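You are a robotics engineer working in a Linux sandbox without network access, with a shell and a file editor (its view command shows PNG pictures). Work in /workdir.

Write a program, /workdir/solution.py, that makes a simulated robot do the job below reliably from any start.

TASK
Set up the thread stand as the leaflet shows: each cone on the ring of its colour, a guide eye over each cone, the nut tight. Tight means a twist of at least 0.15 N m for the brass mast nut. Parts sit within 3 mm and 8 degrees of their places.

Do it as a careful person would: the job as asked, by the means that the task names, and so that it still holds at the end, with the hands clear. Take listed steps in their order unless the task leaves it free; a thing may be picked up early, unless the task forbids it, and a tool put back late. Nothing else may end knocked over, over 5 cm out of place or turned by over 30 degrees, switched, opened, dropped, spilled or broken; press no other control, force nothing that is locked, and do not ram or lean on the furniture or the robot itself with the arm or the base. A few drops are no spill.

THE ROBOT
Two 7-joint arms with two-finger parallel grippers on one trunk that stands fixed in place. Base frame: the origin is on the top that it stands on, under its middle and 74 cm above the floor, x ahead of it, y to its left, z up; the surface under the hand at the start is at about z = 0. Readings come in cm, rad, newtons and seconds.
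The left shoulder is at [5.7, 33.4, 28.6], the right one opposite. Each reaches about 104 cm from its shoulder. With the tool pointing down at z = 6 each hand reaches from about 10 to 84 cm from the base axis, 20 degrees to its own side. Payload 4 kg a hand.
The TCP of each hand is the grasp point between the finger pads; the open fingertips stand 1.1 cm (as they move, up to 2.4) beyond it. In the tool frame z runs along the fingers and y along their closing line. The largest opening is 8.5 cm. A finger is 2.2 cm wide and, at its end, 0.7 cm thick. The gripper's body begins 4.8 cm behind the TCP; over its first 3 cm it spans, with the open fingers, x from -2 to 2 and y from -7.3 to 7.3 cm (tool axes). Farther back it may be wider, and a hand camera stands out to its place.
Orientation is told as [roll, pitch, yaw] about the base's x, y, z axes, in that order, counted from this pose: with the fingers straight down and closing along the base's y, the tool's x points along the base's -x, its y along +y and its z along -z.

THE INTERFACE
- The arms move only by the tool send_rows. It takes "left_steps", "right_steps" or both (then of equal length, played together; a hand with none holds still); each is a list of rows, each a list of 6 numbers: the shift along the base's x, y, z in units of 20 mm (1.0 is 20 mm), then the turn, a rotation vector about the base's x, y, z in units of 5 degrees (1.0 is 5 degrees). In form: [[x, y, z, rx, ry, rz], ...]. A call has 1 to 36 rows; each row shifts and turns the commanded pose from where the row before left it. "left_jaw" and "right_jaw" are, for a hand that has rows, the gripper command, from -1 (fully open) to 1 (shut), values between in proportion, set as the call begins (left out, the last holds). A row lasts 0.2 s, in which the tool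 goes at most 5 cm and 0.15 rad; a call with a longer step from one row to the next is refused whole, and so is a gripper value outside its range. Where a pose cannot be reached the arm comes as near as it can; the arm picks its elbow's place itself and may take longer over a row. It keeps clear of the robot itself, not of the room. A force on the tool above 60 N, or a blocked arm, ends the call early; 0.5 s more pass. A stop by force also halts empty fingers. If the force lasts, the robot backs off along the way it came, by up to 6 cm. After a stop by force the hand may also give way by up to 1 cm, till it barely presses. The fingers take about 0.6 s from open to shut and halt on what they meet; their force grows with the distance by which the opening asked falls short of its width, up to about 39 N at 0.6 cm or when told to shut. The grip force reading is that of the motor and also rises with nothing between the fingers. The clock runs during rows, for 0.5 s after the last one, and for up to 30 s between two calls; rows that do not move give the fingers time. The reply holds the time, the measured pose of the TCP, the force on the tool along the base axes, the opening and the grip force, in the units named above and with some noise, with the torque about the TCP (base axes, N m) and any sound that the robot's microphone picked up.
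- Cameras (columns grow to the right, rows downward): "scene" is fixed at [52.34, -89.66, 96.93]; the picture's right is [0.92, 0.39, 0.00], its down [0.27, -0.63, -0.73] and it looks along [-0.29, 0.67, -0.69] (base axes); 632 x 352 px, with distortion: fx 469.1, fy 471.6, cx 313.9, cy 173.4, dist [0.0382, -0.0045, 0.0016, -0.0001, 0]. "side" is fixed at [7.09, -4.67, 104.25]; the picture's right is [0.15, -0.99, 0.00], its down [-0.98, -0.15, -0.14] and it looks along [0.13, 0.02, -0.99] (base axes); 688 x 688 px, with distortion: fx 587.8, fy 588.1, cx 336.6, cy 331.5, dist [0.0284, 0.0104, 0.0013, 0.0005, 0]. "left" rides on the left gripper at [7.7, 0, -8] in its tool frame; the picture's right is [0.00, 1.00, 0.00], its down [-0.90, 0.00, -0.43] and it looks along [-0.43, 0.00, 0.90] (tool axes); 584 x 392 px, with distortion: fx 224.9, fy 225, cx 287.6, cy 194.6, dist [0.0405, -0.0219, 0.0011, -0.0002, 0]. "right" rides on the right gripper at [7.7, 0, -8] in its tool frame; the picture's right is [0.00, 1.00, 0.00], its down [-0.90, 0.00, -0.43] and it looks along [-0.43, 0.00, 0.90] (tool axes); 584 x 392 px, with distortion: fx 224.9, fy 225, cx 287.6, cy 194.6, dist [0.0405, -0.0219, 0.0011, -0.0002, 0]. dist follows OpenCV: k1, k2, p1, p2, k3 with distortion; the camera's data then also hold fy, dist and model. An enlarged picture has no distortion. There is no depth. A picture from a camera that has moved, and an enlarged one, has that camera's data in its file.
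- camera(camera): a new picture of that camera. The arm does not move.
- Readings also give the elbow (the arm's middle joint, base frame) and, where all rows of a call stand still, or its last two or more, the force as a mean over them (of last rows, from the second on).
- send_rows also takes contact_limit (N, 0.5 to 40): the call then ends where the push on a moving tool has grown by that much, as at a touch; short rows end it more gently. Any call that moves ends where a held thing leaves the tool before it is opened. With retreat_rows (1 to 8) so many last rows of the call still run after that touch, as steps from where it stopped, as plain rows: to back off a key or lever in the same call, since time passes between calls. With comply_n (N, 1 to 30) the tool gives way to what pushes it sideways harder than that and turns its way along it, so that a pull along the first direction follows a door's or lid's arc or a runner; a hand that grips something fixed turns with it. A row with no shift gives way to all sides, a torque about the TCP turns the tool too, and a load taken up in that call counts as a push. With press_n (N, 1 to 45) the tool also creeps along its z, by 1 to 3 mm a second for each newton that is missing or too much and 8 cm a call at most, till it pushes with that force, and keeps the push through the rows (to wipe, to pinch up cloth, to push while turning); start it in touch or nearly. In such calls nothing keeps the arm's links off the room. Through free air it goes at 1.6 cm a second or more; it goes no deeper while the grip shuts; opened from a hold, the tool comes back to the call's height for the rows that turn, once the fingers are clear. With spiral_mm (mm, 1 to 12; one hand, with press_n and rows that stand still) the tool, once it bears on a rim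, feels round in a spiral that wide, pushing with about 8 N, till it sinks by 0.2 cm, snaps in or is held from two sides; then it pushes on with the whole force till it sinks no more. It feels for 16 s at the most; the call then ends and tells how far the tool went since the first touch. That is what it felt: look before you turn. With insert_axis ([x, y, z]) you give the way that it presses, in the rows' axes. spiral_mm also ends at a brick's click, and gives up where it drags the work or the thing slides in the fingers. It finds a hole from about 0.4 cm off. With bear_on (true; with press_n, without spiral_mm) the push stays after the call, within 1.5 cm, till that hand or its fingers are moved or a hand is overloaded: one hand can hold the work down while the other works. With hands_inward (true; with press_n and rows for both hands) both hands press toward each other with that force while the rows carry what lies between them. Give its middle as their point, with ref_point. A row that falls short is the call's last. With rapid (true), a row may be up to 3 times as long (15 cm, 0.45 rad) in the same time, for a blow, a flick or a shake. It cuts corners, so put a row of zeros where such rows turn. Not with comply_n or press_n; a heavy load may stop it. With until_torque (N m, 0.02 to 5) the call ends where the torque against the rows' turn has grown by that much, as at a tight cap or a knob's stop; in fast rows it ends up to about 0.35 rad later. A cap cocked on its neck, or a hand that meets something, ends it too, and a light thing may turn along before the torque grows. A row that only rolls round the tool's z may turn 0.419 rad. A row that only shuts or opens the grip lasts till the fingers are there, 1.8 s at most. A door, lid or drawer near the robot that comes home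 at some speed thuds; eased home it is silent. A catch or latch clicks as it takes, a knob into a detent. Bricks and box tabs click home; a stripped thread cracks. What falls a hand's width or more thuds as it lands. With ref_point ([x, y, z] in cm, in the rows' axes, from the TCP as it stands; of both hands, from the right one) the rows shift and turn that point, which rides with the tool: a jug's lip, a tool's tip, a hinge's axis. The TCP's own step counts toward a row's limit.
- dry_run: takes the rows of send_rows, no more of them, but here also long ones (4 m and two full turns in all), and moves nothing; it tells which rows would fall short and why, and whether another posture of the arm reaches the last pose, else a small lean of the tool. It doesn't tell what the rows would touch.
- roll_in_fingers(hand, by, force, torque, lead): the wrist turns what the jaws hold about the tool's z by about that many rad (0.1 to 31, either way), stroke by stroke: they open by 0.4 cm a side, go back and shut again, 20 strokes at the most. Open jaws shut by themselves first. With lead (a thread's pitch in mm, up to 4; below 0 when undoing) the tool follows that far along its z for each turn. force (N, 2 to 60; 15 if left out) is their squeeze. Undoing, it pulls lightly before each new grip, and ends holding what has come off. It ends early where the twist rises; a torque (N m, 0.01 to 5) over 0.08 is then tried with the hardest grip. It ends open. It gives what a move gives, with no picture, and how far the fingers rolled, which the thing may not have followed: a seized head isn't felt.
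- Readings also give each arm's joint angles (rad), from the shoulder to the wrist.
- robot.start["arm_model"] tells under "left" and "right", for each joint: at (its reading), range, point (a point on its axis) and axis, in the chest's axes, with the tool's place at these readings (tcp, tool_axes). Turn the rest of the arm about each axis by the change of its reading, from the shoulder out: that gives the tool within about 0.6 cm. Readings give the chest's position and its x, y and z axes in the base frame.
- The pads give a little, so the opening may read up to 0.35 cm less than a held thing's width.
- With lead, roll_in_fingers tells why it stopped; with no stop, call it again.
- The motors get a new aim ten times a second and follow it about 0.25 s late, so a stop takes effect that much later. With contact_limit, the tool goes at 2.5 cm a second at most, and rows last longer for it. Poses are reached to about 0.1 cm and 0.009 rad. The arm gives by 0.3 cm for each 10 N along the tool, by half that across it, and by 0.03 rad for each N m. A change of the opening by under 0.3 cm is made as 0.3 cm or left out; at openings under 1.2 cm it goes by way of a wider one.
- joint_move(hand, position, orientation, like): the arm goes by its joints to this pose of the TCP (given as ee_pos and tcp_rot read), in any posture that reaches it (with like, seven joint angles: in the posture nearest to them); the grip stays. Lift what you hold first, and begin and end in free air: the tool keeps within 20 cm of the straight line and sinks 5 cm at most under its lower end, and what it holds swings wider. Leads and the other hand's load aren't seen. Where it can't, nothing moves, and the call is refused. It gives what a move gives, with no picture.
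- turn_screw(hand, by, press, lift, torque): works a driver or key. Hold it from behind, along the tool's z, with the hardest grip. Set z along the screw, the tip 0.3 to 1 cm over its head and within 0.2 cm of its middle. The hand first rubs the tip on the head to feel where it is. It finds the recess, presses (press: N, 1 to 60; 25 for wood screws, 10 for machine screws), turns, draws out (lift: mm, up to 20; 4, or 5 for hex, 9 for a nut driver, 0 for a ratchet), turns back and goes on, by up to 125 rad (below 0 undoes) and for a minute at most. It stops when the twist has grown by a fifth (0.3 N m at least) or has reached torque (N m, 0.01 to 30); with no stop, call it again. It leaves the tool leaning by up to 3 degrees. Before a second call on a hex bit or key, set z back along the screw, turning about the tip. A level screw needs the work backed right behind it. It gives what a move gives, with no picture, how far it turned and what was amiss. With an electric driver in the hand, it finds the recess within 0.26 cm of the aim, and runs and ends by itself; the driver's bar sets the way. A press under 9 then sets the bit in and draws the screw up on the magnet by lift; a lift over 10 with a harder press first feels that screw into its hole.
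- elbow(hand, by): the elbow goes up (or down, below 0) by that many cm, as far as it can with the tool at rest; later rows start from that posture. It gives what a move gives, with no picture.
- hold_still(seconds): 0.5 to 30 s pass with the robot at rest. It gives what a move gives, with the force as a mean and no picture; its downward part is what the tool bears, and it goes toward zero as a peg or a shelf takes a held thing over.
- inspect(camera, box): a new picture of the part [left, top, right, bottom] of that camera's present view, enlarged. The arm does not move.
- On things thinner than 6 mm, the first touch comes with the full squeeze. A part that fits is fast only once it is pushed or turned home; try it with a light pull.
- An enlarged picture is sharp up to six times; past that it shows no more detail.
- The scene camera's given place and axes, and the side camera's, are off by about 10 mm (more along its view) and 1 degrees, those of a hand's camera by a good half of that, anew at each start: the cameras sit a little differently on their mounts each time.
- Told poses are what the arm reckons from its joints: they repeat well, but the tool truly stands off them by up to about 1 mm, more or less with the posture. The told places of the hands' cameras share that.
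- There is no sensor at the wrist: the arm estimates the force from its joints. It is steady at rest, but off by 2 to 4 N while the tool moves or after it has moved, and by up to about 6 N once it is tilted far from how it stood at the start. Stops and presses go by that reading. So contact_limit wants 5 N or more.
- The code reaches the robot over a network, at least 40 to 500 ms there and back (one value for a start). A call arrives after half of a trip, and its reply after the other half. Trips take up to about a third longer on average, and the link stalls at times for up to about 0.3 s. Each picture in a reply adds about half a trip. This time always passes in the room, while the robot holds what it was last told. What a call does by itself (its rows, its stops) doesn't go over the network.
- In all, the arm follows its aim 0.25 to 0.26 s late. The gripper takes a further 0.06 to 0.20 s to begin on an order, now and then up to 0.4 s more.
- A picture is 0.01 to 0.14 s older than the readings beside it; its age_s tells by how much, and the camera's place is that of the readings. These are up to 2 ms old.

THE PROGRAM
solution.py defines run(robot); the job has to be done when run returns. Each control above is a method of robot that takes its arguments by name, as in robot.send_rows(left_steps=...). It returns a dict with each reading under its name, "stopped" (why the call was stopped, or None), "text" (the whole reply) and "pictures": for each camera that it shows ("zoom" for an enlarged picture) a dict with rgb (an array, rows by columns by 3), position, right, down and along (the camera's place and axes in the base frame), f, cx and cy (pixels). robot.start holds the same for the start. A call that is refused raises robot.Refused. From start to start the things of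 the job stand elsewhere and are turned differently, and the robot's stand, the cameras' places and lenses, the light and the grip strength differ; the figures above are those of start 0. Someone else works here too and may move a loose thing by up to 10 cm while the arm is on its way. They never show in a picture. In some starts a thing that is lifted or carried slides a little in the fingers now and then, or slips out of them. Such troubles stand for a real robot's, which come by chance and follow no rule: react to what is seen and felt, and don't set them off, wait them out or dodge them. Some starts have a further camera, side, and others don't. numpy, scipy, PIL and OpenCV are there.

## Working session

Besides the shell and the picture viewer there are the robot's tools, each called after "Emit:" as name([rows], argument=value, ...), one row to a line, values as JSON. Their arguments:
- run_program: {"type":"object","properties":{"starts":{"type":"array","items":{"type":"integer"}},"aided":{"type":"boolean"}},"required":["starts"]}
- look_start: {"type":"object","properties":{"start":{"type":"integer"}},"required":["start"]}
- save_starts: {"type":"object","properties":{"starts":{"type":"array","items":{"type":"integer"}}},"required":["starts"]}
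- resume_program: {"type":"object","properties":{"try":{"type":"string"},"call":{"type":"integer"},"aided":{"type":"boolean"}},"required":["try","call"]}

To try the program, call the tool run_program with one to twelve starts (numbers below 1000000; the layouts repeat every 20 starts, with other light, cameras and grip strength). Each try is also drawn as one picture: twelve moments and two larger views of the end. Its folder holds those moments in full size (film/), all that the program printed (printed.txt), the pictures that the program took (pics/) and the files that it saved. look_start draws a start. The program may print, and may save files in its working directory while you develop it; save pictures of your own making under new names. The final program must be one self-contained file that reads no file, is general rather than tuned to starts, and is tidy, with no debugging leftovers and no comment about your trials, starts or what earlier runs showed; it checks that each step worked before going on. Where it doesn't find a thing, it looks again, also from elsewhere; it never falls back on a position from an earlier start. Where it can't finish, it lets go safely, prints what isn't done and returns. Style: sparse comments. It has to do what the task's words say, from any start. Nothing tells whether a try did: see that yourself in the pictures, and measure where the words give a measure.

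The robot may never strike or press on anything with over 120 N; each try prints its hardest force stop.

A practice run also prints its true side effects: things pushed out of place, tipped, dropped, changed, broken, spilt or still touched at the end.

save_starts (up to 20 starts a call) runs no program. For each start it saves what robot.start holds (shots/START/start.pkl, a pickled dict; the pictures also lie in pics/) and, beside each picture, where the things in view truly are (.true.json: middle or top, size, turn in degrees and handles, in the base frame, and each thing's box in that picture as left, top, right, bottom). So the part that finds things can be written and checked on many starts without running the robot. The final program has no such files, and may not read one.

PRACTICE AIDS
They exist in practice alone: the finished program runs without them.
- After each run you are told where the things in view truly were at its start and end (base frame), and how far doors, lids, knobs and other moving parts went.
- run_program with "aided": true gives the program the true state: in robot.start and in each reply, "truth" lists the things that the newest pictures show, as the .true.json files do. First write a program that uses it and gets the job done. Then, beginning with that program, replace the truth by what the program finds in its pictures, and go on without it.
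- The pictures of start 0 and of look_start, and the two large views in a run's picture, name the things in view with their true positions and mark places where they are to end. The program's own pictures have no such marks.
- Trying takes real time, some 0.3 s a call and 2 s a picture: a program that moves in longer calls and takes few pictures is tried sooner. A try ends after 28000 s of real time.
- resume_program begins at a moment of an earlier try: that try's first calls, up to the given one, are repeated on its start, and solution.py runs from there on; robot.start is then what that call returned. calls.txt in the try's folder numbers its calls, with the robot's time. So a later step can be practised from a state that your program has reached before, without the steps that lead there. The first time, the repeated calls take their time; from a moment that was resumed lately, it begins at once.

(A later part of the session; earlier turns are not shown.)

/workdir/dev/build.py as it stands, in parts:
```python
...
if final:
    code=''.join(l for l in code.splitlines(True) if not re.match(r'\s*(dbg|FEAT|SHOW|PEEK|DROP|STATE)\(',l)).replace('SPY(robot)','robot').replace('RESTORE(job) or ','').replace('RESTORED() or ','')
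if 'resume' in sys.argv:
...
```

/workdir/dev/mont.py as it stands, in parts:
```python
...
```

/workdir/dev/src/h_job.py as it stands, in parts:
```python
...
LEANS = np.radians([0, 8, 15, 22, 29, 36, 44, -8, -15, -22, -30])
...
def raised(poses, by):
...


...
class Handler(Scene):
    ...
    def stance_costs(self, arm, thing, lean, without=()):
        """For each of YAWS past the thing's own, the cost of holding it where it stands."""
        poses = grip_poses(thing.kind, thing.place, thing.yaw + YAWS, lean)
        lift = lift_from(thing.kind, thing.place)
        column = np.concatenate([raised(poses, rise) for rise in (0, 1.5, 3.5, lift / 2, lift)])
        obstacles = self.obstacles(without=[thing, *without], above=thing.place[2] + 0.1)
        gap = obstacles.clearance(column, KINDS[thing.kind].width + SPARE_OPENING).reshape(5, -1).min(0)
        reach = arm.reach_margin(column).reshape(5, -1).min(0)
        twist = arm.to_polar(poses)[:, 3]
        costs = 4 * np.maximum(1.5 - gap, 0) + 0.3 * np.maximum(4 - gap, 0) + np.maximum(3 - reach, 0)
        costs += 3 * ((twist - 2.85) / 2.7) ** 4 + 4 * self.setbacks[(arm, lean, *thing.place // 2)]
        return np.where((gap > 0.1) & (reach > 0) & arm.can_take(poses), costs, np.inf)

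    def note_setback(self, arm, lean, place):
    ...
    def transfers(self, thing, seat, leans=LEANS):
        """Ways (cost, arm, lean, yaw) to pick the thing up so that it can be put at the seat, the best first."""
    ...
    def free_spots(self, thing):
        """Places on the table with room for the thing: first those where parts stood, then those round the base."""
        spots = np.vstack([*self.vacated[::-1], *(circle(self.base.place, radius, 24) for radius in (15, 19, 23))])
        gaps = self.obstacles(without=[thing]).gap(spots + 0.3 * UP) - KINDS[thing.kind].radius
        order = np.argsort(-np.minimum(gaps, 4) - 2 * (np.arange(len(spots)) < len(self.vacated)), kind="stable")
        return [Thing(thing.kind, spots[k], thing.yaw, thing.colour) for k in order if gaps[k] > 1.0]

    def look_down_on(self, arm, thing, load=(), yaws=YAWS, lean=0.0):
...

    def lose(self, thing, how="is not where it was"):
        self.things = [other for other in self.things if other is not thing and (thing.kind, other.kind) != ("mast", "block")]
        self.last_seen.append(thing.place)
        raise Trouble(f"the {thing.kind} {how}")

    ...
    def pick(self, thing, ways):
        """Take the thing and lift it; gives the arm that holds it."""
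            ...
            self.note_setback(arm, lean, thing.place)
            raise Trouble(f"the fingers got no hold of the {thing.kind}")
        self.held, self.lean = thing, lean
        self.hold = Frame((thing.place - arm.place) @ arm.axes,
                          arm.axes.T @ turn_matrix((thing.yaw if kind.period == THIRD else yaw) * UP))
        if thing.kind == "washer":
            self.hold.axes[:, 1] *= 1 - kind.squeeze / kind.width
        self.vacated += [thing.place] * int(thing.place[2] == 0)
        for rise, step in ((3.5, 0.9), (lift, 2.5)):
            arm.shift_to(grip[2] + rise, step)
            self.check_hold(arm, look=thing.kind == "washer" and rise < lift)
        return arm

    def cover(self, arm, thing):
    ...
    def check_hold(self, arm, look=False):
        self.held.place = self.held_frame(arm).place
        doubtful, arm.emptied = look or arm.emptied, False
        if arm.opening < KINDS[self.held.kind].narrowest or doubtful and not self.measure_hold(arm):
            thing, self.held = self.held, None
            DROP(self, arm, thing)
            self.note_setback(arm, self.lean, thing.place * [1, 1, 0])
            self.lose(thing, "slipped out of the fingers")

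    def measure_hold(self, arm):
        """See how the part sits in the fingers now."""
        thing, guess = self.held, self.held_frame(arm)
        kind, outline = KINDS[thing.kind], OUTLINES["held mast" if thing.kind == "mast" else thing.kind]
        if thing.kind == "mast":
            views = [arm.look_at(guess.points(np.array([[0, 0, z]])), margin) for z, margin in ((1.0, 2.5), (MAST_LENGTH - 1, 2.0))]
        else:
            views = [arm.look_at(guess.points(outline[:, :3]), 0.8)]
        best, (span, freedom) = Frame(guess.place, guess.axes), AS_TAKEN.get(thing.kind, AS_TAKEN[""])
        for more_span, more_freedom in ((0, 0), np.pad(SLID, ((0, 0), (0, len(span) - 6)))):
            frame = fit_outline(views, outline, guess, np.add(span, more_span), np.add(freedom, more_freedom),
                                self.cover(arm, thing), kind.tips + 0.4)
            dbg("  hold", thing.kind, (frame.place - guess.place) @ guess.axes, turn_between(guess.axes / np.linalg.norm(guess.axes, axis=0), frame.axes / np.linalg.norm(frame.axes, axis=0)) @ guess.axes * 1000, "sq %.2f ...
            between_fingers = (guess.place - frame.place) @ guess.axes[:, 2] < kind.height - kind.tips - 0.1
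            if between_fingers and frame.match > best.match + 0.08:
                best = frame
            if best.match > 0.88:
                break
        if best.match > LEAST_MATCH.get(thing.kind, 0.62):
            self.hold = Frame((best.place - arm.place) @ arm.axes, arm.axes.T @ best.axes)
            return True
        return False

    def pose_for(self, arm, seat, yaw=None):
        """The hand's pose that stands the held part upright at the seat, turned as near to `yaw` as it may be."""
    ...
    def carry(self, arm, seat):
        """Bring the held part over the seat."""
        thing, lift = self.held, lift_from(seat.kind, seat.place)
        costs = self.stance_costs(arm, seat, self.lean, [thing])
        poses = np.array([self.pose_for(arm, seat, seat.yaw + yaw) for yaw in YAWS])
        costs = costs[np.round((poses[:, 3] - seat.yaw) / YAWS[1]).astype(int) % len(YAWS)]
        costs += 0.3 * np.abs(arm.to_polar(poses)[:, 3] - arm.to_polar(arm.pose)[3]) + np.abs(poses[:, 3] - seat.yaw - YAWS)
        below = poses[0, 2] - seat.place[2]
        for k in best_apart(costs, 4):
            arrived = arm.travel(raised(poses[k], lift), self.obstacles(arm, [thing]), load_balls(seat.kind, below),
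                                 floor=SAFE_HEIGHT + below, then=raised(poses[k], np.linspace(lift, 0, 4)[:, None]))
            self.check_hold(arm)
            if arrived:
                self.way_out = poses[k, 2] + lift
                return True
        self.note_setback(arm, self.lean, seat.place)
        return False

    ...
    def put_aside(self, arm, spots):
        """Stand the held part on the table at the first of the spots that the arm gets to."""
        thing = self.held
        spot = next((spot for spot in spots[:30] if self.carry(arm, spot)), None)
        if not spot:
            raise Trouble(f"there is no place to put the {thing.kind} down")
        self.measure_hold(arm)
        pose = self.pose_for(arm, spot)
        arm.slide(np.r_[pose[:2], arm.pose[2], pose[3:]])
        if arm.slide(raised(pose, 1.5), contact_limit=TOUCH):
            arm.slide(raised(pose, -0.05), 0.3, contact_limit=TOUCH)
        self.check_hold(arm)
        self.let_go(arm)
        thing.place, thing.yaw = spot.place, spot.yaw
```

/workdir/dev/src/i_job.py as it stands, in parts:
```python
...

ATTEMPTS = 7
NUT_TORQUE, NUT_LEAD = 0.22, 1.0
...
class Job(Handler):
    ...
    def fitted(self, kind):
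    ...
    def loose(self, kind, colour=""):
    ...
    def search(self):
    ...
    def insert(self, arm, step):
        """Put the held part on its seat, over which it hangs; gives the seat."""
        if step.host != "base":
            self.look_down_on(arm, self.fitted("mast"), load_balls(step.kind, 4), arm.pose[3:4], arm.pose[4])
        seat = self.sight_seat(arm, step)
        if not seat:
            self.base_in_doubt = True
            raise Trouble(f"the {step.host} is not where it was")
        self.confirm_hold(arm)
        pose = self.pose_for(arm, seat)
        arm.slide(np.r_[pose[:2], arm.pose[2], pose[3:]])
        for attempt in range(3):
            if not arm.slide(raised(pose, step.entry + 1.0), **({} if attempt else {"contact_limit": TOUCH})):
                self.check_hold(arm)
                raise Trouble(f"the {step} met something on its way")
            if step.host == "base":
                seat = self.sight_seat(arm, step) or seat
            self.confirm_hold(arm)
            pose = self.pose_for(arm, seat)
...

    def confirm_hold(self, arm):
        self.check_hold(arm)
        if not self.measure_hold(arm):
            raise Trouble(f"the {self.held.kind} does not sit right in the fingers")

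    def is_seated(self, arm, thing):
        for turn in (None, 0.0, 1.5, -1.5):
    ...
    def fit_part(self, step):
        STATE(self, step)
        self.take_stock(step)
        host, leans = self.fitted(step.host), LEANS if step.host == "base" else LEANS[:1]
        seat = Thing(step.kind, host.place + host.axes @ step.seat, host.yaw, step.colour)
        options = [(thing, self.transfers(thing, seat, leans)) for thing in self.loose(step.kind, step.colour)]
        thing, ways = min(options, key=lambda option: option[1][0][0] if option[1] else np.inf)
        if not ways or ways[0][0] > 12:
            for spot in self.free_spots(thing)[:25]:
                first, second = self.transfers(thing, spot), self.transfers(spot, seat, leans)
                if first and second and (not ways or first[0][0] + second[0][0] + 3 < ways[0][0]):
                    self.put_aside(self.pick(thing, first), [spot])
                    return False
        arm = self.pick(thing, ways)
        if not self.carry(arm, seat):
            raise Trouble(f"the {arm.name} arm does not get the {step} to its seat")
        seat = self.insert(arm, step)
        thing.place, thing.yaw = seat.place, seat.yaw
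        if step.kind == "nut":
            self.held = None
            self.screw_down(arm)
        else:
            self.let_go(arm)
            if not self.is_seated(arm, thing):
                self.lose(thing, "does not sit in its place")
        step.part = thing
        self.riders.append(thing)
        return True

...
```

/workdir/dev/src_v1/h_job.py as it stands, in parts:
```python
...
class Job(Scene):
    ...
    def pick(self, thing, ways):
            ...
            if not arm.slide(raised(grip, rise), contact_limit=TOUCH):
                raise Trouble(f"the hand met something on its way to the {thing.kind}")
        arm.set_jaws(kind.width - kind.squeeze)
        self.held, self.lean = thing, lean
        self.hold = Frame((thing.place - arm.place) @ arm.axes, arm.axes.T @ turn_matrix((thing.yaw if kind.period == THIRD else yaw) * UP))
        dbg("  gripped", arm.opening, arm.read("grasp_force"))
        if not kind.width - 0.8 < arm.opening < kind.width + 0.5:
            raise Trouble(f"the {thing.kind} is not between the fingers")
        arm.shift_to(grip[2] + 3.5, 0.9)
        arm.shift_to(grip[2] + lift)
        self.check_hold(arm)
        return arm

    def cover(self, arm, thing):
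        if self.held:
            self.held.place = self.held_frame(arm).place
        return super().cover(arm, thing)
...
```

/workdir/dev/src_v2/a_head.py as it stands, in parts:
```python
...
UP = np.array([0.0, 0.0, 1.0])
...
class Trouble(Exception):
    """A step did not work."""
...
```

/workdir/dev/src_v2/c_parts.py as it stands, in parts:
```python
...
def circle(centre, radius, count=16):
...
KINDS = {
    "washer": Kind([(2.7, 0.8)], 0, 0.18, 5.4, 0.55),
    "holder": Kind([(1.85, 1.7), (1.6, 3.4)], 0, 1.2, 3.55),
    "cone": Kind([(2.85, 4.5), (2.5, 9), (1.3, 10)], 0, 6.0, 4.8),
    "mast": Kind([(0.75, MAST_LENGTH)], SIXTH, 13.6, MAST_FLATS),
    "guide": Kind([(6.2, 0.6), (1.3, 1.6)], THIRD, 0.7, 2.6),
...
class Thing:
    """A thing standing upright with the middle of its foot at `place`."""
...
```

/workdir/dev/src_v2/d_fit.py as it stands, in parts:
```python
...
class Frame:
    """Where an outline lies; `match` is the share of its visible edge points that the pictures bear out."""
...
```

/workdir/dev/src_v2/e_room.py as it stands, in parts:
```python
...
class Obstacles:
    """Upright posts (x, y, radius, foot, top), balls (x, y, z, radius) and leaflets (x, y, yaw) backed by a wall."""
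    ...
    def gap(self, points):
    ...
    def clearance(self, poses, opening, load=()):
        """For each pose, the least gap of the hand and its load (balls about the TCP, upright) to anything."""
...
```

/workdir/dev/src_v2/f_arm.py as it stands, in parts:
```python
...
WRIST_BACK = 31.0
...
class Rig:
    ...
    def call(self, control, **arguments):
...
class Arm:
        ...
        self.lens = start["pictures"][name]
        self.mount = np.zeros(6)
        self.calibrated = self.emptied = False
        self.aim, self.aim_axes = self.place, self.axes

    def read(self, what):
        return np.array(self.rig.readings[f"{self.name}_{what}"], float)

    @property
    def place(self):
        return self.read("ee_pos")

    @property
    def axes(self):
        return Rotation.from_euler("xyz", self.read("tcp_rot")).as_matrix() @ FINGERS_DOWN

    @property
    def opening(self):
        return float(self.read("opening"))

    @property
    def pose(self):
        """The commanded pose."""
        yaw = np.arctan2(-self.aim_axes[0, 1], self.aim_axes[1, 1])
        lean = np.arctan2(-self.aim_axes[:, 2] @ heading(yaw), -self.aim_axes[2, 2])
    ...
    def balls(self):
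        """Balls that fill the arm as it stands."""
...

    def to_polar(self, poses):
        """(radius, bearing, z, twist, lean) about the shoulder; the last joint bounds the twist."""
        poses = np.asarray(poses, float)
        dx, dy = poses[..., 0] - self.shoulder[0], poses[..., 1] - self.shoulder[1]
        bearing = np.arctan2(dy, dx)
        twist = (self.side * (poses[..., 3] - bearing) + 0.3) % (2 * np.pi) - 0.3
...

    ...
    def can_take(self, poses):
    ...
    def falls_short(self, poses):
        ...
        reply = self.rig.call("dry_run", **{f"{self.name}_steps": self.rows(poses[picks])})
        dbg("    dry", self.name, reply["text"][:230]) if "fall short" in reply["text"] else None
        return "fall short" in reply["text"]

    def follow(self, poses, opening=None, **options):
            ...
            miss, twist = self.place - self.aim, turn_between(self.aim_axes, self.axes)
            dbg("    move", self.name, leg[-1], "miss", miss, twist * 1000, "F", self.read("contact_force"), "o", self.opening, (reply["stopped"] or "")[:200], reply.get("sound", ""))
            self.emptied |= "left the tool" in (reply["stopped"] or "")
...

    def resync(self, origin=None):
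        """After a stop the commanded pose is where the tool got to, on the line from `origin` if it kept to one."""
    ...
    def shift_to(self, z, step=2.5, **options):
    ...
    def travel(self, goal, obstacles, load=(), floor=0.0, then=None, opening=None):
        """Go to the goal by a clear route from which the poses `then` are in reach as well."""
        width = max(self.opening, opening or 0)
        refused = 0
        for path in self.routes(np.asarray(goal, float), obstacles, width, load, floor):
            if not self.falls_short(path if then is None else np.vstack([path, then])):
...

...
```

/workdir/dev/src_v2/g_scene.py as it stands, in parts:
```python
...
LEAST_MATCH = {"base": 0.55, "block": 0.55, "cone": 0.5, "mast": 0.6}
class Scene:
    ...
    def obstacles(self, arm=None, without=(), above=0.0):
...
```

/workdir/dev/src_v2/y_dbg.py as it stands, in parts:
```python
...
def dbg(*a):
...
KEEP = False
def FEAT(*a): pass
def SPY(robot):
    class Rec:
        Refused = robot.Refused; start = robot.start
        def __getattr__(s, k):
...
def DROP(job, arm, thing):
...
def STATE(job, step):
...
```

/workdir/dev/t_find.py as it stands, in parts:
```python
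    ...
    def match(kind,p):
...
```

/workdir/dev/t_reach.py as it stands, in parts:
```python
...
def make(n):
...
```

```bash
cd /workdir; cat > dev/grips.py <<'E'
import re,sys,glob
kind=sys.argv[1]
for f in sorted(sum([glob.glob('/workdir/runs/%s*/dbg.txt'%p) for p in sys.argv[2:]],[])):
    out=[];cur=None;k=None
    for l in open(f):
        m=re.match(r'pick (\w+) \S+ (\w+) \[([-\d.]+),',l)
        if m: k,lean=m.group(1),m.group(3); cur=None
        m=re.match(r'  gripped ([\d.]+) ([\d.]+)',l)
        if m and k==kind: cur=['L'+lean.rstrip('.'),m.group(1)+'/'+m.group(2).split('.')[0]]; last=float(m.group(1)); n=0; out.append(cur)
        m=re.search(r'move .* o ([\d.]+)',l)
        if m and cur is not None:
            o=float(m.group(1)); n+=1
            if o>last+0.5: cur=None
            elif abs(o-last)>0.06: cur.append('%d:%.2f'%(n,o)); last=o
        if l.startswith('DROP') and cur is not None: cur.append('DROP'); cur=None
    print(f.split('/')[3][:16], ' | '.join(' '.join(c) for c in out))
E
python3 dev/grips.py cone 013 014 016; echo; python3 dev/grips.py holder 013 014 016; echo; python3 dev/grips.py guide 013 014 016
```

```text
013_start1 L0 4.45/33 | L0 4.48/34 | L0 4.72/32
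013_start10 L0 4.72/19 | L0 4.81/22 | L0 4.64/22
013_start16 
013_start3 L0 4.72/22 | L0 4.84/22 | L0 4.8/22
013_start8 L0 4.81/25 | L0 4.62/28 | L0 4.74/24
013_start9 
014_start13 L0 4.79/21 | L0 4.79/21 | L0 4.79/19
014_start14 L0 4.76/22 | L0 4.83/25 3:4.76 | L8 4.55/26 2:3.85 DROP | L0 4.79/22 1:4.69
014_start16 L0 4.77/22 | L0 4.8/23 | L0 4.68/24
014_start19 
014_start4 L0 4.73/27 | L0 4.61/31 7:4.55 | L8 4.76/28
014_start5 
014_start6 L0 4.79/31 1:3.76 DROP | L8 4.49/33 | L-15 4.56/33 | L0 4.79/32
014_start7 L0 4.79/21 | L0 4.56/18 | L0 4.45/17
014_start9 L0 4.44/25 | L0 4.6/36 3:4.49 | L0 4.8/33
016_start202 L0 4.76/34 | L0 4.76/32 1:3.84 DROP | L8 4.64/30 | L0 4.8/33
016_start204 L0 4.76/20 | L0 4.72/21 | L0 4.72/19
016_start205 L0 4.8/26 2:3.83 DROP | L0 4.72/24 | L0 4.68/30 | L0 4.8/28
016_start211 L0 4.64/35 | L29 4.67/35 | L0 4.77/39
016_start212 L0 4.69/29 | L0 4.76/25 | L8 4.79/27
016_start214 L0 4.75/27 2:3.83 DROP | L8 4.45/30 | L0 4.84/30 2:4.75 | L8 4.48/31
016_start215 L0 4.65/20 | L0 4.72/18 | L0 4.65/17
016_start217 L0 4.58/34 | L0 4.48/25 | L0 4.79/38
016_start218 L0 4.46/37 | L0 4.46/38 3:3.82 DROP | L0 4.46/34 1:4.10 | L0 4.46/34 | L0 4.43/32
016_start219 L0 4.76/31 | L0 4.76/30 | L22 4.44/33

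013_start1 L0 3.47/32 | L0 3.53/31 | L22 3.47/32
013_start10 L0 3.59/20 | L8 3.56/20 | L22 3.56/19
013_start16 
013_start3 L0 3.55/23 | L0 3.59/24 | L0 3.55/22
013_start8 L0 3.55/27 | L0 3.55/25 | L8 3.51/25
013_start9 
014_start13 L0 3.57/19 | L-8 3.57/20 | L0 3.57/20
014_start14 L0 3.57/22 | L0 3.6/25 | L0 3.53/23
014_start16 L0 3.51/21 | L0 3.57/23 | L-22 3.48/21
014_start19 
014_start4 L-8 3.48/31 | L8 3.51/27 | L22 3.51/28
014_start5 
014_start6 L8 3.52/29 | L15 3.49/29 5:3.40 | L44 3.4/33
014_start7 L0 3.57/21 | L15 3.5/19 | L-30 3.5/19
014_start9 L0 3.52/34 | L0 3.61/35 3:3.48 | L8 3.52/30
016_start202 L0 3.6/34 3:3.48 | L0 3.48/30 3:3.40 | L0 3.6/35
016_start204 L-8 3.56/20 | L8 3.56/22 | L22 3.51/20
016_start205 L-8 3.52/27 | L-15 3.56/28 | L-22 3.56/28
016_start211 L0 3.52/39 | L0 3.52/40 | L15 3.52/36
016_start212 L0 3.53/27 | L0 3.57/26 | L15 3.57/26
016_start214 L0 3.6/30 | L0 3.6/30 | L0 3.53/27
016_start215 L0 3.57/19 | L0 3.6/20 | L44 3.46/16 1:3.11
016_start217 L0 3.57/41 | L0 3.57/38 | L29 3.46/43
016_start218 L0 3.53/37 3:3.46 | L0 3.6/41 | L0 3.6/39
016_start219 L0 3.57/32 | L0 3.53/30 | L0 3.46/29

013_start1 L0 2.72/36
013_start10 L0 2.75/22
013_start16 
013_start3 L0 2.65/24
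013_start8 L8 2.41/28
013_start9 
014_start13 L0 2.69/20
014_start14 L-30 2.42/26
014_start16 L0 2.4/19
014_start19 
014_start4 L-15 2.41/31
014_start5 
014_start6 L0 2.45/33
014_start7 L0 2.62/21
014_start9 L0 2.4/36
016_start202 L0 2.44/30
016_start204 L22 2.65/22 | L0 2.65/23
016_start205 L0 2.41/27
016_start211 L0 2.43/35
016_start212 L0 2.62/29 3:2.55
016_start214 L-30 2.75/32 3:1.60 DROP | L0 2.72/31
016_start215 L0 2.76/20
016_start217 L0 2.62/42
016_start218 L0 2.63/42 2:2.41
016_start219 L-15 2.62/32 5:1.61 DROP | L22 2.42/34 | L29 2.62/32 | L-22 2.42/34 1:1.61 DROP | L-22 2.42/34
```

```bash
cd /workdir; cat dev/show.py; grep -h "hold mast" runs/01[346]*/dbg.txt | awk '{print $8}' | tr '\n' ' '; cd runs/016_start205; python3 - <<'E'
import cv2,numpy as np
ims=[cv2.imread(f) for f in ['fit116a.jpg','fit116b.jpg','fit118a.jpg','fit118b.jpg']]
cv2.imwrite('/tmp/a.png',np.vstack([np.hstack(ims[:2]),np.hstack(ims[2:])]))
E
grep -A14 "hold cone \[-0.48" ../016_start218/dbg.txt | cut -c1-200
```

```text
import sys,glob,cv2; sys.path.insert(0,'/workdir/dev')
from mont import mont
d=sorted(glob.glob('/workdir/runs/'+sys.argv[1]+'*'),key=len)[0]
fs=[f for n in sys.argv[2:] for f in sorted(glob.glob(d+'/fit%03d?.jpg'%int(n)))]
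mont([cv2.imread(f)[:,:,::-1] for f in fs],labels=[f[-8:-4] for f in fs],n=min(len(fs),4 if len(fs)>9 else 3),size=(438,294) if len(fs)>9 else (584,392))
c304 c309 c352 c357 c368 c373 c313 c318 c326 c311 c311 c316 c375 c375 c380 c380 c306 c311 c335 c340 c335 c340 c363 c368 c329 c334 0.81 0.37 0.90 0.86 0.72 1.00 0.53 0.34 1.00 0.79 0.38 0.93 0.89 0.99 0.90 0.79 0.90 0.95 1.00 0.83 0.89 0.89 0.84 0.37 0.96 0.95 0.96 0.85 0.33 0.82 0.66   hold cone [-0.48,-0.17,-0.79] [-4.46,-68.12,-0.18] sq 4.80 match 0.29 #87 c267 true-err [0.61, 0.25, 1.38]
    move left [11.47,-19.87,21.64,-2.88,0.] miss [-0.01,-0.02,0.08] [1.42,2.45,-4.56] F [-0.4,-0.4,-0.4] o 4.1  
    move left [11.47,-19.87,9.64,-2.88,0.] miss [0.03,-0.07,0.73] [0.45,2.19,-2.56] F [-1.7,1.2,1.7] o 4.1 stopped in row 5 (left hand): the force on the tool changed by as much as was asked; the comm
    move left [11.47,-19.87,10.37,-2.88,0.] miss [0.03,-0.07,-0.] [0.45,2.19,-4.56] F [-1.5,0.9,1.3] o 6.01  
    move left [11.48,-19.89,21.64,-2.88,-0.] miss [0.02,0.03,0.] [0.56,1.8,-3.65] F [-1.1,-0.1,-0.2] o 6.01  
STEP red cone 456.4 c271 real 373
pick cone [11.48,-19.83,0.] left [0.,195.] cost 2.2
    move left [11.48,-19.83,21.65,3.4,0.] miss [0.02,-0.05,-0.05] [0.45,2.19,-5.21] F [-1.1,0.,0.4] o 6.41  
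TRUTH new place red thread cone [11.6,-19.8,5.] tilt 0 yaw 127.0 c274
  fit cone red [11.66,-19.73,0.] yaw 0.000 match 1.00 #88 c274 true-err [0.06, 0.07, 0.0]
    move left [11.66,-19.73,21.65,-2.88,0.] miss [-0.05,0.04,-0.06] [1.41,2.45,5.79] F [-1.,-1.7,0.7] o 6.41  
    move left [11.66,-19.73,13.65,-2.88,0.] miss [-0.02,0.03,-0.08] [2.37,2.71,3.79] F [-1.2,0.,2.3] o 6.41  
  fit cone red [11.66,-19.74,0.] yaw 0.000 match 0.98 #89 c277 true-err [0.06, 0.06, 0.0]
    move left [11.66,-19.74,8.15,-2.88,0.] miss [-0.01,0.03,-0.03] [-1.15,-3.42,3.79] F [-1.2,0.2,2.5] o 6.41  
    move left [11.66,-19.74,8.14,-2.88,0.] miss [0.,0.03,0.03] [-1.3,-2.84,3.03] F [-1.3,-0.1,2.2] o 4.46  
```

View /tmp/a.png

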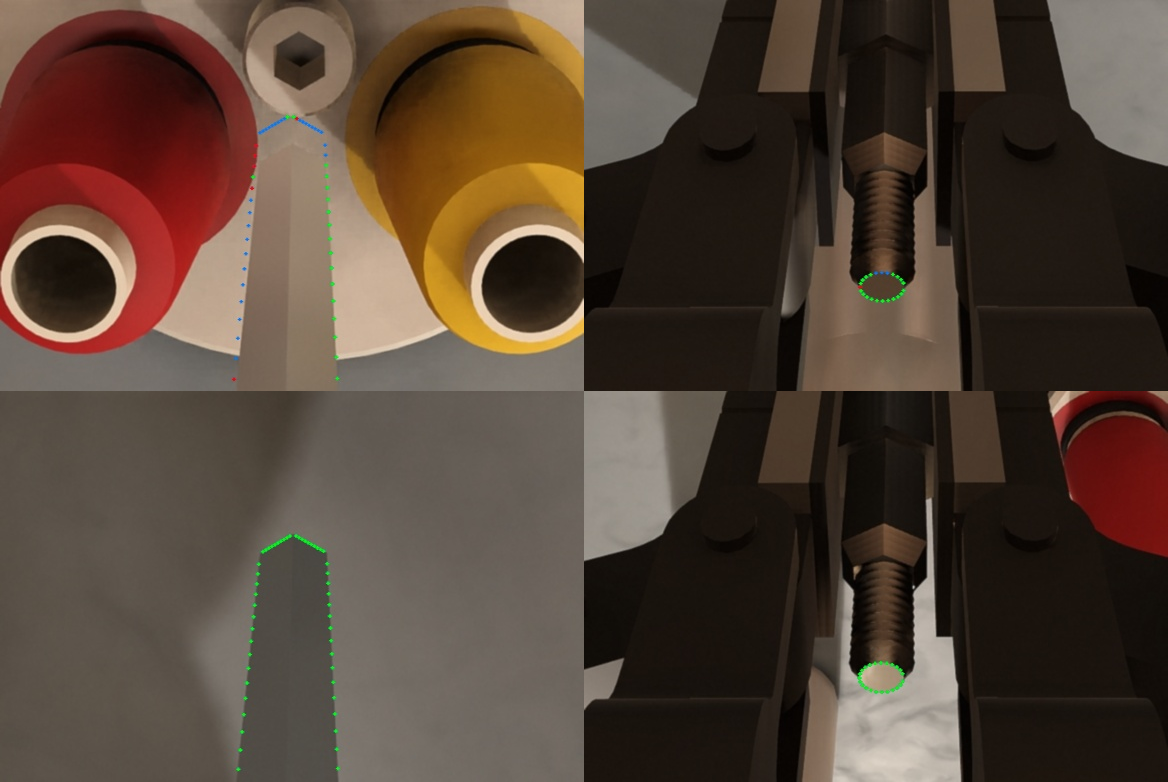

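```bash
cd /workdir; grep -v "move .*o [0-9.]*  $" runs/016_start219/dbg.txt | sed -n '1,/STEP mast/p' | grep -E "^(STEP|pick|TROUBLE|DROP|    dry|    move|lookout)" | sed -E 's/(right|left) hand would fall short: row[0-9, ]*//; s/; another posture.*//' | uniq -c | cut -c1-170; grep -h "    dry" runs/016_start*/dbg.txt | sed -E 's/.*\(row [0-9]+: ([^;]*);.*/\1/' | sort | uniq -c; grep -c "    dry" runs/016_start*/dbg.txt
```

```text
      1 lookout right 31 18
      1 lookout right 25 19
      1 STEP washer 47.4 c51 real 53
      1 pick washer [18.87,-8.04,0.] right [0.,292.5] cost 1.1
      1     move right [37.19,-13.96,3.37,-1.72,0.] miss [0.05,0.04,0.13] [-3.4,0.52,3.49] F [0.1,1.1,3.5] o 4.93 stopped in row 19 (right hand): the force on the tool ch
      1 STEP washer 97.6 c75 real 86
      1 pick washer [14.94,2.48,0.] right [0.,232.5] cost 1.0
      1     move right [28.15,-16.,3.42,-3.03,0.01] miss [-0.02,0.02,0.23] [-0.59,5.41,1.76] F [2.3,1.1,1.1] o 4.72 stopped in row 19 (right hand): the force on the tool 
      1 STEP washer 139.4 c99 real 124
      1 pick washer [1.34,-16.53,0.] left [0.,37.5] cost 2.4
      1     move left [1.26,-16.45,2.22,0.65,0.] miss [-0.,0.01,0.04] [0.09,-6.72,-4.41] F [0.2,2.,-0.1] o 5.08 stopped in row 3 (left hand): the held thing left the tool
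      1     move left [34.75,-22.92,15.81,-0.68,-0.01] miss [-33.45,6.5,16.02] [-0.96,-0.88,-306.14] F [-0.5,1.,1.3] o 4.65 stopped in row 18 (left hand): the held thing 
      1 DROP washer [1.3,-16.42,31.83] 3.21 times; it has an f, cx and cy of its own
      1 TROUBLE the washer slipped out of the fingers
      1 STEP washer 202.6 c131 real 169
      1 pick washer [1.25,-16.56,0.] left [8.,37.5] cost 3.5
      1 TROUBLE the left arm does not get the washer to its seat
      1 STEP washer 273.4 c164 real 214
      1 pick washer [1.21,-16.58,0.] left [15.,45.] cost 2.8
      1 STEP holder 319.0 c188 real 254
      1 pick holder [53.09,-24.6,0.] right [0.,240.] cost 2.5
      1 STEP holder 369.9 c213 real 296
      1 pick holder [41.65,-48.94,0.] right [0.,135.] cost 0.9
      1     move right [28.22,-16.02,5.43,-2.9,-0.01] miss [0.03,0.02,0.27] [-1.1,4.52,1.66] F [1.2,0.5,3.6] o 3.53 stopped in row 16 (right hand): the force on the tool 
      1 STEP holder 413.4 c236 real 334
      1 pick holder [48.76,-31.86,0.] right [0.,232.5] cost 0.9
      1     move right [34.59,-22.89,5.38,-1.85,-0.01] miss [-0.02,0.05,0.35] [-2.14,-2.5,2.56] F [0.7,0.2,4.8] o 3.46 stopped in row 16 (right hand): the force on the to
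      1 STEP blue cone 453.5 c259 real 373
      1 pick cone [30.82,7.25,0.] right [0.,292.5] cost 0.6
      1     move right [37.27,-13.99,10.1,-1.6,-0.] miss [0.07,0.06,0.25] [-2.65,0.07,-1.19] F [0.7,0.9,3.3] o 4.76 stopped in row 17 (right hand): the force on the tool 
      1 STEP red cone 496.3 c282 real 412
      1 pick cone [36.53,1.14,0.] right [0.,277.5] cost 0.5
      1     move right [28.09,-16.17,10.13,-2.25,-0.] miss [-0.02,0.01,0.33] [-2.77,-0.33,-1.12] F [0.1,1.8,4.4] o 4.76 stopped in row 17 (right hand): the force on the t
      1 STEP yellow cone 538.2 c305 real 450
      1 pick cone [20.56,19.69,0.] right [0.,277.5] cost 0.5
      1     dry right (row 10: the arm would meet the other arm; short by 0.5 cm and 0.017 rad
      1     dry right (row 12: the arm would meet the other arm; short by 0.5 cm and 0.0 rad
      1     dry right (row 10: the arm would meet the other arm; short by 0.5 cm and 0.0 rad
      1 pick cone [20.56,19.69,0.] right [0.,247.5] cost 0.6
      1     dry right (row 10: the arm would meet the other arm; short by 0.5 cm and 0.0 rad
      1     dry right (row 13: the arm would meet the other arm; short by 0.5 cm and 0.0 rad
      1     dry right (row 10: the arm would meet the other arm; short by 0.5 cm and 0.0 rad
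      1 pick cone [20.56,19.69,0.] right [0.,217.5] cost 0.9
      1     dry right (row 10: the arm would meet the other arm; short by 0.5 cm and 0.0 rad
      1     dry right (row 17: the arm would meet the other arm; short by 0.5 cm and 0.0 rad
      1     dry right (row 10: the arm would meet the other arm; short by 0.5 cm and 0.0 rad
      1 pick cone [20.56,19.69,0.] right [8.,285.] cost 1.7
      1     dry right (row 13: the arm would meet the other arm; short by 2.2 cm and 0.052 rad
      1     dry right (row 16: the arm would meet the other arm; short by 3.2 cm and 0.052 rad
      1     dry right (row 17: the arm would meet the other arm; short by 1.3 cm and 0.0 rad
      1 pick cone [20.56,19.69,0.] right [8.,255.] cost 1.9
      1     dry right (row 13: the arm would meet the other arm; short by 3.3 cm and 0.035 rad
      1     dry right (row 15: the arm would meet the other arm; short by 3.2 cm and 0.052 rad
      1     dry right (row 16: the arm would meet the other arm; short by 2.7 cm and 0.0 rad
      1 pick cone [20.56,19.69,0.] right [8.,315.] cost 2.0
      1     dry right (row 13: the arm would meet the other arm; short by 3.3 cm and 0.105 rad
      1     dry right (row 20: the arm would meet the other arm; short by 2.6 cm and 0.035 rad
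      1     dry right (row 20: the arm would meet the other arm; short by 3.1 cm and 0.0 rad
      1 pick cone [20.56,19.69,0.] right [-8.,255.] cost 2.5
      1     dry right (row 11: the arm would meet the other arm; short by 0.5 cm and 0.0 rad; no clear posture reaches the last pose from here; it does with the tool turn
      1     dry right (row 13: the arm would meet the other arm; short by 1.8 cm and 0.0 rad; no clear posture reaches the last pose from here; it does with the tool turn
      1     dry right (row 15: the arm would meet the other arm; short by 1.8 cm and 0.0 rad; no clear posture reaches the last pose from here; it does with the tool turn
      1 pick cone [20.56,19.69,0.] right [15.,315.] cost 2.8
      1     dry right (row 14: the arm would meet the other arm; short by 2.7 cm and 0.087 rad
      1     dry right (row 21: the arm would meet the other arm; short by 2.1 cm and 0.035 rad
      1     dry right (row 21: the arm would meet the other arm; short by 0.8 cm and 0.0 rad
      1 TROUBLE no arm gets to the cone
      1 STEP yellow cone 538.2 c329 real 461
      1 pick cone [20.56,19.69,0.] right [22.,315.] cost 3.9
      1     move right [34.59,-23.23,10.28,-1.59,0.38] miss [0.03,0.03,0.34] [-0.25,1.86,-0.26] F [0.5,1.6,4.9] o 4.44 stopped in row 17 (right hand): the force on the to
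      1 STEP mast 592.7 c352 real 499
     34 joint 1 at its end (1 is at the shoulder)
      3 joint 6 at its end (1 is at the shoulder)
     36 the arm would meet the other arm
runs/016_start202/dbg.txt:0
runs/016_start204/dbg.txt:0
runs/016_start205/dbg.txt:1
runs/016_start211/dbg.txt:3
runs/016_start212/dbg.txt:0
runs/016_start214/dbg.txt:1
runs/016_start215/dbg.txt:0
runs/016_start217/dbg.txt:0
runs/016_start218/dbg.txt:0
runs/016_start219/dbg.txt:68
```

```bash
cd /workdir; python3 - <<'E'
def sub(p,*pairs):
    s=open(p).read()
    for a,b in pairs:
        assert s.count(a)==1,(p,a,s.count(a))
        s=s.replace(a,b)
    open(p,'w').write(s)
sub('dev/src/f_arm.py',
('''    def to_polar(self, poses):''','''    @property
    def elbow_sag(self):
        """How far the elbow is below the highest place that it could have."""
        elbow, axis = self.read("elbow") - self.shoulder, self.place - WRIST_BACK * self.axes[:, 2] - self.shoulder
        axis /= np.linalg.norm(axis)
        out = elbow - (elbow @ axis) * axis
        return float(np.linalg.norm(out) * np.hypot(*axis[:2]) - out[2])

    def to_polar(self, poses):'''),
('''        dbg("    dry", self.name, reply["text"][:230]) if "fall short" in reply["text"] else None
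''','''        DRY(self, reply)
'''),
('''"F", self.read("contact_force"), "o", self.opening,''','''"F", self.read("contact_force"), "sag %.0f" % self.elbow_sag, "o", self.opening,'''),
('''        width = max(self.opening, opening or 0)
        refused = 0
''','''        if self.elbow_sag > 8:
            self.rig.call("elbow", hand=self.name, by=self.elbow_sag)
            dbg("    ELBOW raised, sag now %.1f" % self.elbow_sag, self.place - self.aim)
            self.resync()
        width = max(self.opening, opening or 0)
        refused = 0
'''))
sub('dev/src/h_job.py',
('''        twist = arm.to_polar(poses)[:, 3]
        costs = 4 *''','''        parked = Obstacles([], [ball for other in self.resting - {arm} for ball in other.balls()], [])
        twist = arm.to_polar(poses)[:, 3]
        costs = 4 *'''),
('''        return np.where((gap > 0.1) & (reach > 0) & arm.can_take(poses), costs, np.inf)
''','''        costs += 0.6 * np.maximum(3 - parked.clearance(raised(poses, lift + 4), 8.5), 0)
        return np.where((gap > 0.1) & (reach > 0) & arm.can_take(poses), costs, np.inf)
'''),
('''        """Places on the table with room for the thing: first those where parts stood, then those round the base."""
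        spots = np.vstack([*self.vacated[::-1], *(circle(self.base.place, radius, 24) for radius in (15, 19, 23))])
        gaps = self.obstacles(without=[thing]).gap(spots + 0.3 * UP) - KINDS[thing.kind].radius
        order = np.argsort(-np.minimum(gaps, 4) - 2 * (np.arange(len(spots)) < len(self.vacated)), kind="stable")
        return [Thing(thing.kind, spots[k], thing.yaw, thing.colour) for k in order if gaps[k] > 1.0]
''','''        """Places with room for the thing, where parts have stood or round the base; near and roomy ones first."""
        spots = np.vstack([*self.vacated, *(circle(self.base.place, radius, 24) for radius in (15, 19, 23))])
        gaps = self.obstacles(without=[thing]).gap(spots + 0.3 * UP) - KINDS[thing.kind].radius
        costs = 0.1 * np.linalg.norm(spots[:, :2] - thing.place[:2], axis=1) - np.minimum(gaps, 4)
        costs[:len(self.vacated)] -= 2
        return [Thing(thing.kind, spots[k], thing.yaw, thing.colour) for k in np.argsort(costs) if gaps[k] > 1.0]

    def relays(self, thing, seat, leans):
        """Ways (cost, transfers, spot) to move the thing to a spot from which it can go to the seat, the best first."""
        relays = []
        for spot in self.free_spots(thing)[:30]:
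            second = self.transfers(spot, seat, leans)
            first = second and self.transfers(thing, spot)
            if first:
                relays.append((first[0][0] + second[0][0] + 3, first, spot))
        return sorted(relays, key=lambda relay: relay[0])
'''),
('''        for rise, step in ((3.5, 0.9), (lift, 2.5)):
            arm.shift_to(grip[2] + rise, step)
            self.check_hold(arm, look=thing.kind == "washer" and rise < lift)
        return arm
''','''        arm.shift_to(grip[2] + 3.5, 0.9)
        self.check_hold(arm, look=thing.kind == "washer")
        arm.shift_to(grip[2] + lift)
        self.check_hold(arm)
        if not self.measure_hold(arm) and thing.kind != "mast":
            self.doubt_hold()
        return arm
'''),
('''            thing, self.held = self.held, None
            DROP(self, arm, thing)
            self.note_setback(arm, self.lean, thing.place * [1, 1, 0])
            self.lose(thing, "slipped out of the fingers")
''','''            thing, self.held = self.held, None
            DROP(self, arm, thing)
            self.note_setback(arm, self.lean, thing.place * [1, 1, 0])
            self.lose(thing, "slipped out of the fingers")

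    def doubt_hold(self):
        raise Trouble(f"the {self.held.kind} does not sit right in the fingers")
'''),
('''        """See how the part sits in the fingers now."""''','''        """See how the part sits in the fingers now; a poor picture leaves what a clear one has shown."""'''),
('''        if best.match > LEAST_MATCH.get(thing.kind, 0.62):
            self.hold = Frame((best.place - arm.place) @ arm.axes, arm.axes.T @ best.axes)
            return True
        return False
''','''        if best.match > max(LEAST_MATCH.get(thing.kind, 0.62), self.hold.match - 0.25):
            self.hold = Frame((best.place - arm.place) @ arm.axes, arm.axes.T @ best.axes, best.match)
        return self.hold.match > 0 and best.match > 0.5
'''))
sub('dev/src/h_job.py',('''        self.check_hold(arm)
        if not self.measure_hold(arm) and thing.kind != "mast":
            self.doubt_hold()
        return arm
''','''        self.confirm_hold(arm)
        return arm
'''),('''    def doubt_hold(self):
        raise Trouble(f"the {self.held.kind} does not sit right in the fingers")
''','''    def confirm_hold(self, arm):
        """Measure the hold. The bright mast may not show against what is behind it, and is then taken on trust."""
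        self.check_hold(arm)
        if not self.measure_hold(arm) and self.held.kind != "mast":
            raise Trouble(f"the {self.held.kind} does not sit right in the fingers")
'''))
sub('dev/src/i_job.py',
('''    def confirm_hold(self, arm):
        self.check_hold(arm)
        if not self.measure_hold(arm):
            raise Trouble(f"the {self.held.kind} does not sit right in the fingers")

''',''),
('''            for spot in self.free_spots(thing)[:25]:
                first, second = self.transfers(thing, spot), self.transfers(spot, seat, leans)
                if first and second and (not ways or first[0][0] + second[0][0] + 3 < ways[0][0]):
                    self.put_aside(self.pick(thing, first), [spot])
                    return False
''','''            relays = self.relays(thing, seat, leans)
            if relays and (not ways or relays[0][0] < ways[0][0]):
                self.put_aside(self.pick(thing, relays[0][1]), [spot for _, _, spot in relays])
                return False
'''))
s=open('dev/src/y_dbg.py').read()
s=s.replace("def FEAT(*a): pass\n",'''def FEAT(*a): pass
def DRY(arm, reply):
    if "fall short" in reply["text"]: dbg("    dry", arm.name, reply["text"][reply["text"].find("("):][:120])
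''')
open('dev/src/y_dbg.py','w').write(s)
s=open('dev/build.py').read().replace('DROP|STATE','DROP|STATE|DRY'); open('dev/build.py','w').write(s)
E
python3 dev/build.py; cat dev/t_reach.py; grep -n "clearance" dev/src/e_room.py
```

```text
1711 lines
import sys,pickle,time; sys.path.insert(0,'/workdir/dev')
from data import *; from layouts import layout
S=src(); S.update(STATE=lambda *a:None); globals().update({k:v for k,v in S.items() if not k.startswith('__')})
NAMES={'felt washer':'washer','cone holder':'holder','thread cone':'cone','thread guide':'guide','brass mast nut':'nut','mast block':'block','stand base':'base','stand mast':'mast'}
class R:
    Refused=Exception
def make(n):
    r=R(); r.start=pickle.load(open('/workdir/shots/%d/start.pkl'%n,'rb')); job=Job(r); job.things=[]
    for t in layout(n):
        k=next((v for a,v in NAMES.items() if t['name'].endswith(a)),None); yaw=np.radians(t['yaw']+90); c=np.array(t['centre'],float)
        if t['name']=='leaflet': job.leaflets=[(*(c-9.65*heading(yaw))[:2],yaw)]
        if k:
            p=c*[1,1,0]+(0.8*UP if k=='mast' else 0)
            if k=='guide': p=p-1.4*heading(yaw)
            job.things.append(Thing(k,p,yaw if KINDS[k].period else 0,t['name'].split()[0] if k=='cone' else ''))
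    job.base=job.all_of('base')[0]
    for s,c in zip([s for s in job.steps if s.kind=='cone'],('blue','red','yellow')): s.colour=c
    return job
if __name__=='__main__':
  for n in map(int,sys.argv[1:]) if sys.argv[1:] else range(20):
    job=make(n); out=[]; t0=time.time()
    for step in job.steps:
        host=job.fitted(step.host); seat=Thing(step.kind,host.place+host.axes@step.seat,host.yaw,step.colour)
        leans=LEANS if step.host=='base' else LEANS[:1]
        options=[(t,job.transfers(t,seat,leans)) for t in job.loose(step.kind,step.colour)]
        thing,ways=min(options,key=lambda o:o[1][0][0] if o[1] else np.inf)
        if ways: out.append('%s%s%d/%.0f'%(step.kind[0],ways[0][1].name[0].upper(),round(np.degrees(ways[0][2])),ways[0][0]))
        else:
            c=[(job.stance_costs(a,thing,l).min()+9*abs(l),a.name[0],round(np.degrees(l))) for a in job.arms for l in LEANS]
            out.append('%s:RELAY(%.0f,%s,%d)'%(step.kind,*min(c)))
        thing.place,thing.yaw=seat.place,seat.yaw; step.part=thing; job.riders.append(thing)
    print(n,' '.join(out),'%.0fs'%(time.time()-t0),flush=True)
48:    def clearance(self, poses, opening, load=()):
```

```bash
cd /workdir; cat > dev/ed.py <<'E'
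def sub(p,*pairs):
    p='/workdir/dev/src/'+p
    s=open(p).read()
    for a,b in pairs:
        assert s.count(a)==1,(p,a,s.count(a))
        s=s.replace(a,b)
    open(p,'w').write(s)
E
cd dev; python3 - <<'E'
from ed import sub
sub('h_job.py',
('''        """Measure the hold. The bright mast may not show against what is behind it, and is then taken on trust."""
        self.check_hold(arm)
        if not self.measure_hold(arm) and self.held.kind != "mast":
''','''        self.check_hold(arm)
        if not self.measure_hold(arm):
'''),
('''        return self.hold.match > 0 and best.match > 0.5
''','''        # The bright mast hardly shows against a pale ground; the opening tells that it is there.
        return thing.kind == "mast" or self.hold.match > 0 and best.match > 0.5
'''),
('''    def lose(self, thing, how="is not where it was"):
        self.things = [other for other in self.things if other is not thing and (thing.kind, other.kind) != ("mast", "block")]
        self.last_seen.append(thing.place)
''','''    def forget(self, thing):
        self.things = [other for other in self.things if other is not thing and (thing.kind, other.kind) != ("mast", "block")]
        self.last_seen.append(thing.place)

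    def lose(self, thing, how="is not where it was"):
        self.forget(thing)
'''),
('''        self.measure_hold(arm)
        pose = self.pose_for(arm, spot)
''','''        seen = self.measure_hold(arm)
        pose = self.pose_for(arm, spot)
'''),
('''        thing.place, thing.yaw = spot.place, spot.yaw
''','''        thing.place, thing.yaw = spot.place, spot.yaw
        if not seen:
            self.forget(thing)
'''))
sub('i_job.py',('ATTEMPTS = 7','ATTEMPTS = 8'))
E
cd ..; python3 dev/build.py; python3 - <<'E'
import sys; sys.path.insert(0,'/workdir/dev'); sys.argv=['x']
from t_reach import *
for n in (19,14,4):
    job=make(n)
    for step in job.steps[:10]:
        host=job.fitted(step.host); t=job.loose(step.kind,step.colour)[0]; job.vacated+=[t.place]*(step.kind!='mast')
        t.place=host.place+host.axes@step.seat; t.yaw=host.yaw; step.part=t; job.riders.append(t)
    step=job.steps[10]; host=job.fitted(step.host); seat=Thing('guide',host.place+host.axes@step.seat,host.yaw)
    t0=time.time(); r=job.relays(job.loose('guide')[0],seat,LEANS[:1]); print(n,time.time()-t0)
    for c,f,s in r[:6]: print('  %.1f'%c,f[0][1].name,np.degrees(f[0][2:]).round(),s.place.round(1))
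E
```

```text
1716 lines
19 8.37913465499878
  8.1 right [ -8. 154.] [19.9 -4.2  0. ]
  8.1 right [ -8. 154.] [16.8 -8.1  0. ]
  8.1 right [ -8. 154.] [21.8  2.3  0. ]
  8.2 right [ -8. 146.] [23.8 -1.1  0. ]
  8.2 right [ -8. 146.] [28.4  0.8  0. ]
  8.2 right [ -8. 146.] [18.8 -8.   0. ]
14 4.792719841003418
  12.6 right [ 36. 241.] [21.7  7.1  0. ]
  12.7 right [ 36. 241.] [26.6 11.7  0. ]
  12.7 right [ 36. 234.] [26.6  7.7  0. ]
  12.7 right [ 36. 234.] [28.9 13.6  0. ]
  12.8 right [ 36. 241.] [20.6 10.9  0. ]
  12.9 right [ 36. 241.] [32.6 10.9  0. ]
4 7.476608514785767
  10.3 right [ 22. 266.] [36.4  8.5  0. ]
  10.3 right [ 22. 266.] [35.1  7.3  0. ]
  10.3 right [ 22. 266.] [37.1 10.7  0. ]
  10.4 right [ 22. 266.] [ 35.1 -25.7   0. ]
  10.4 right [ 22. 266.] [36.9 20.7  0. ]
  10.4 right [ 22. 266.] [31.6 13.   0. ]
```

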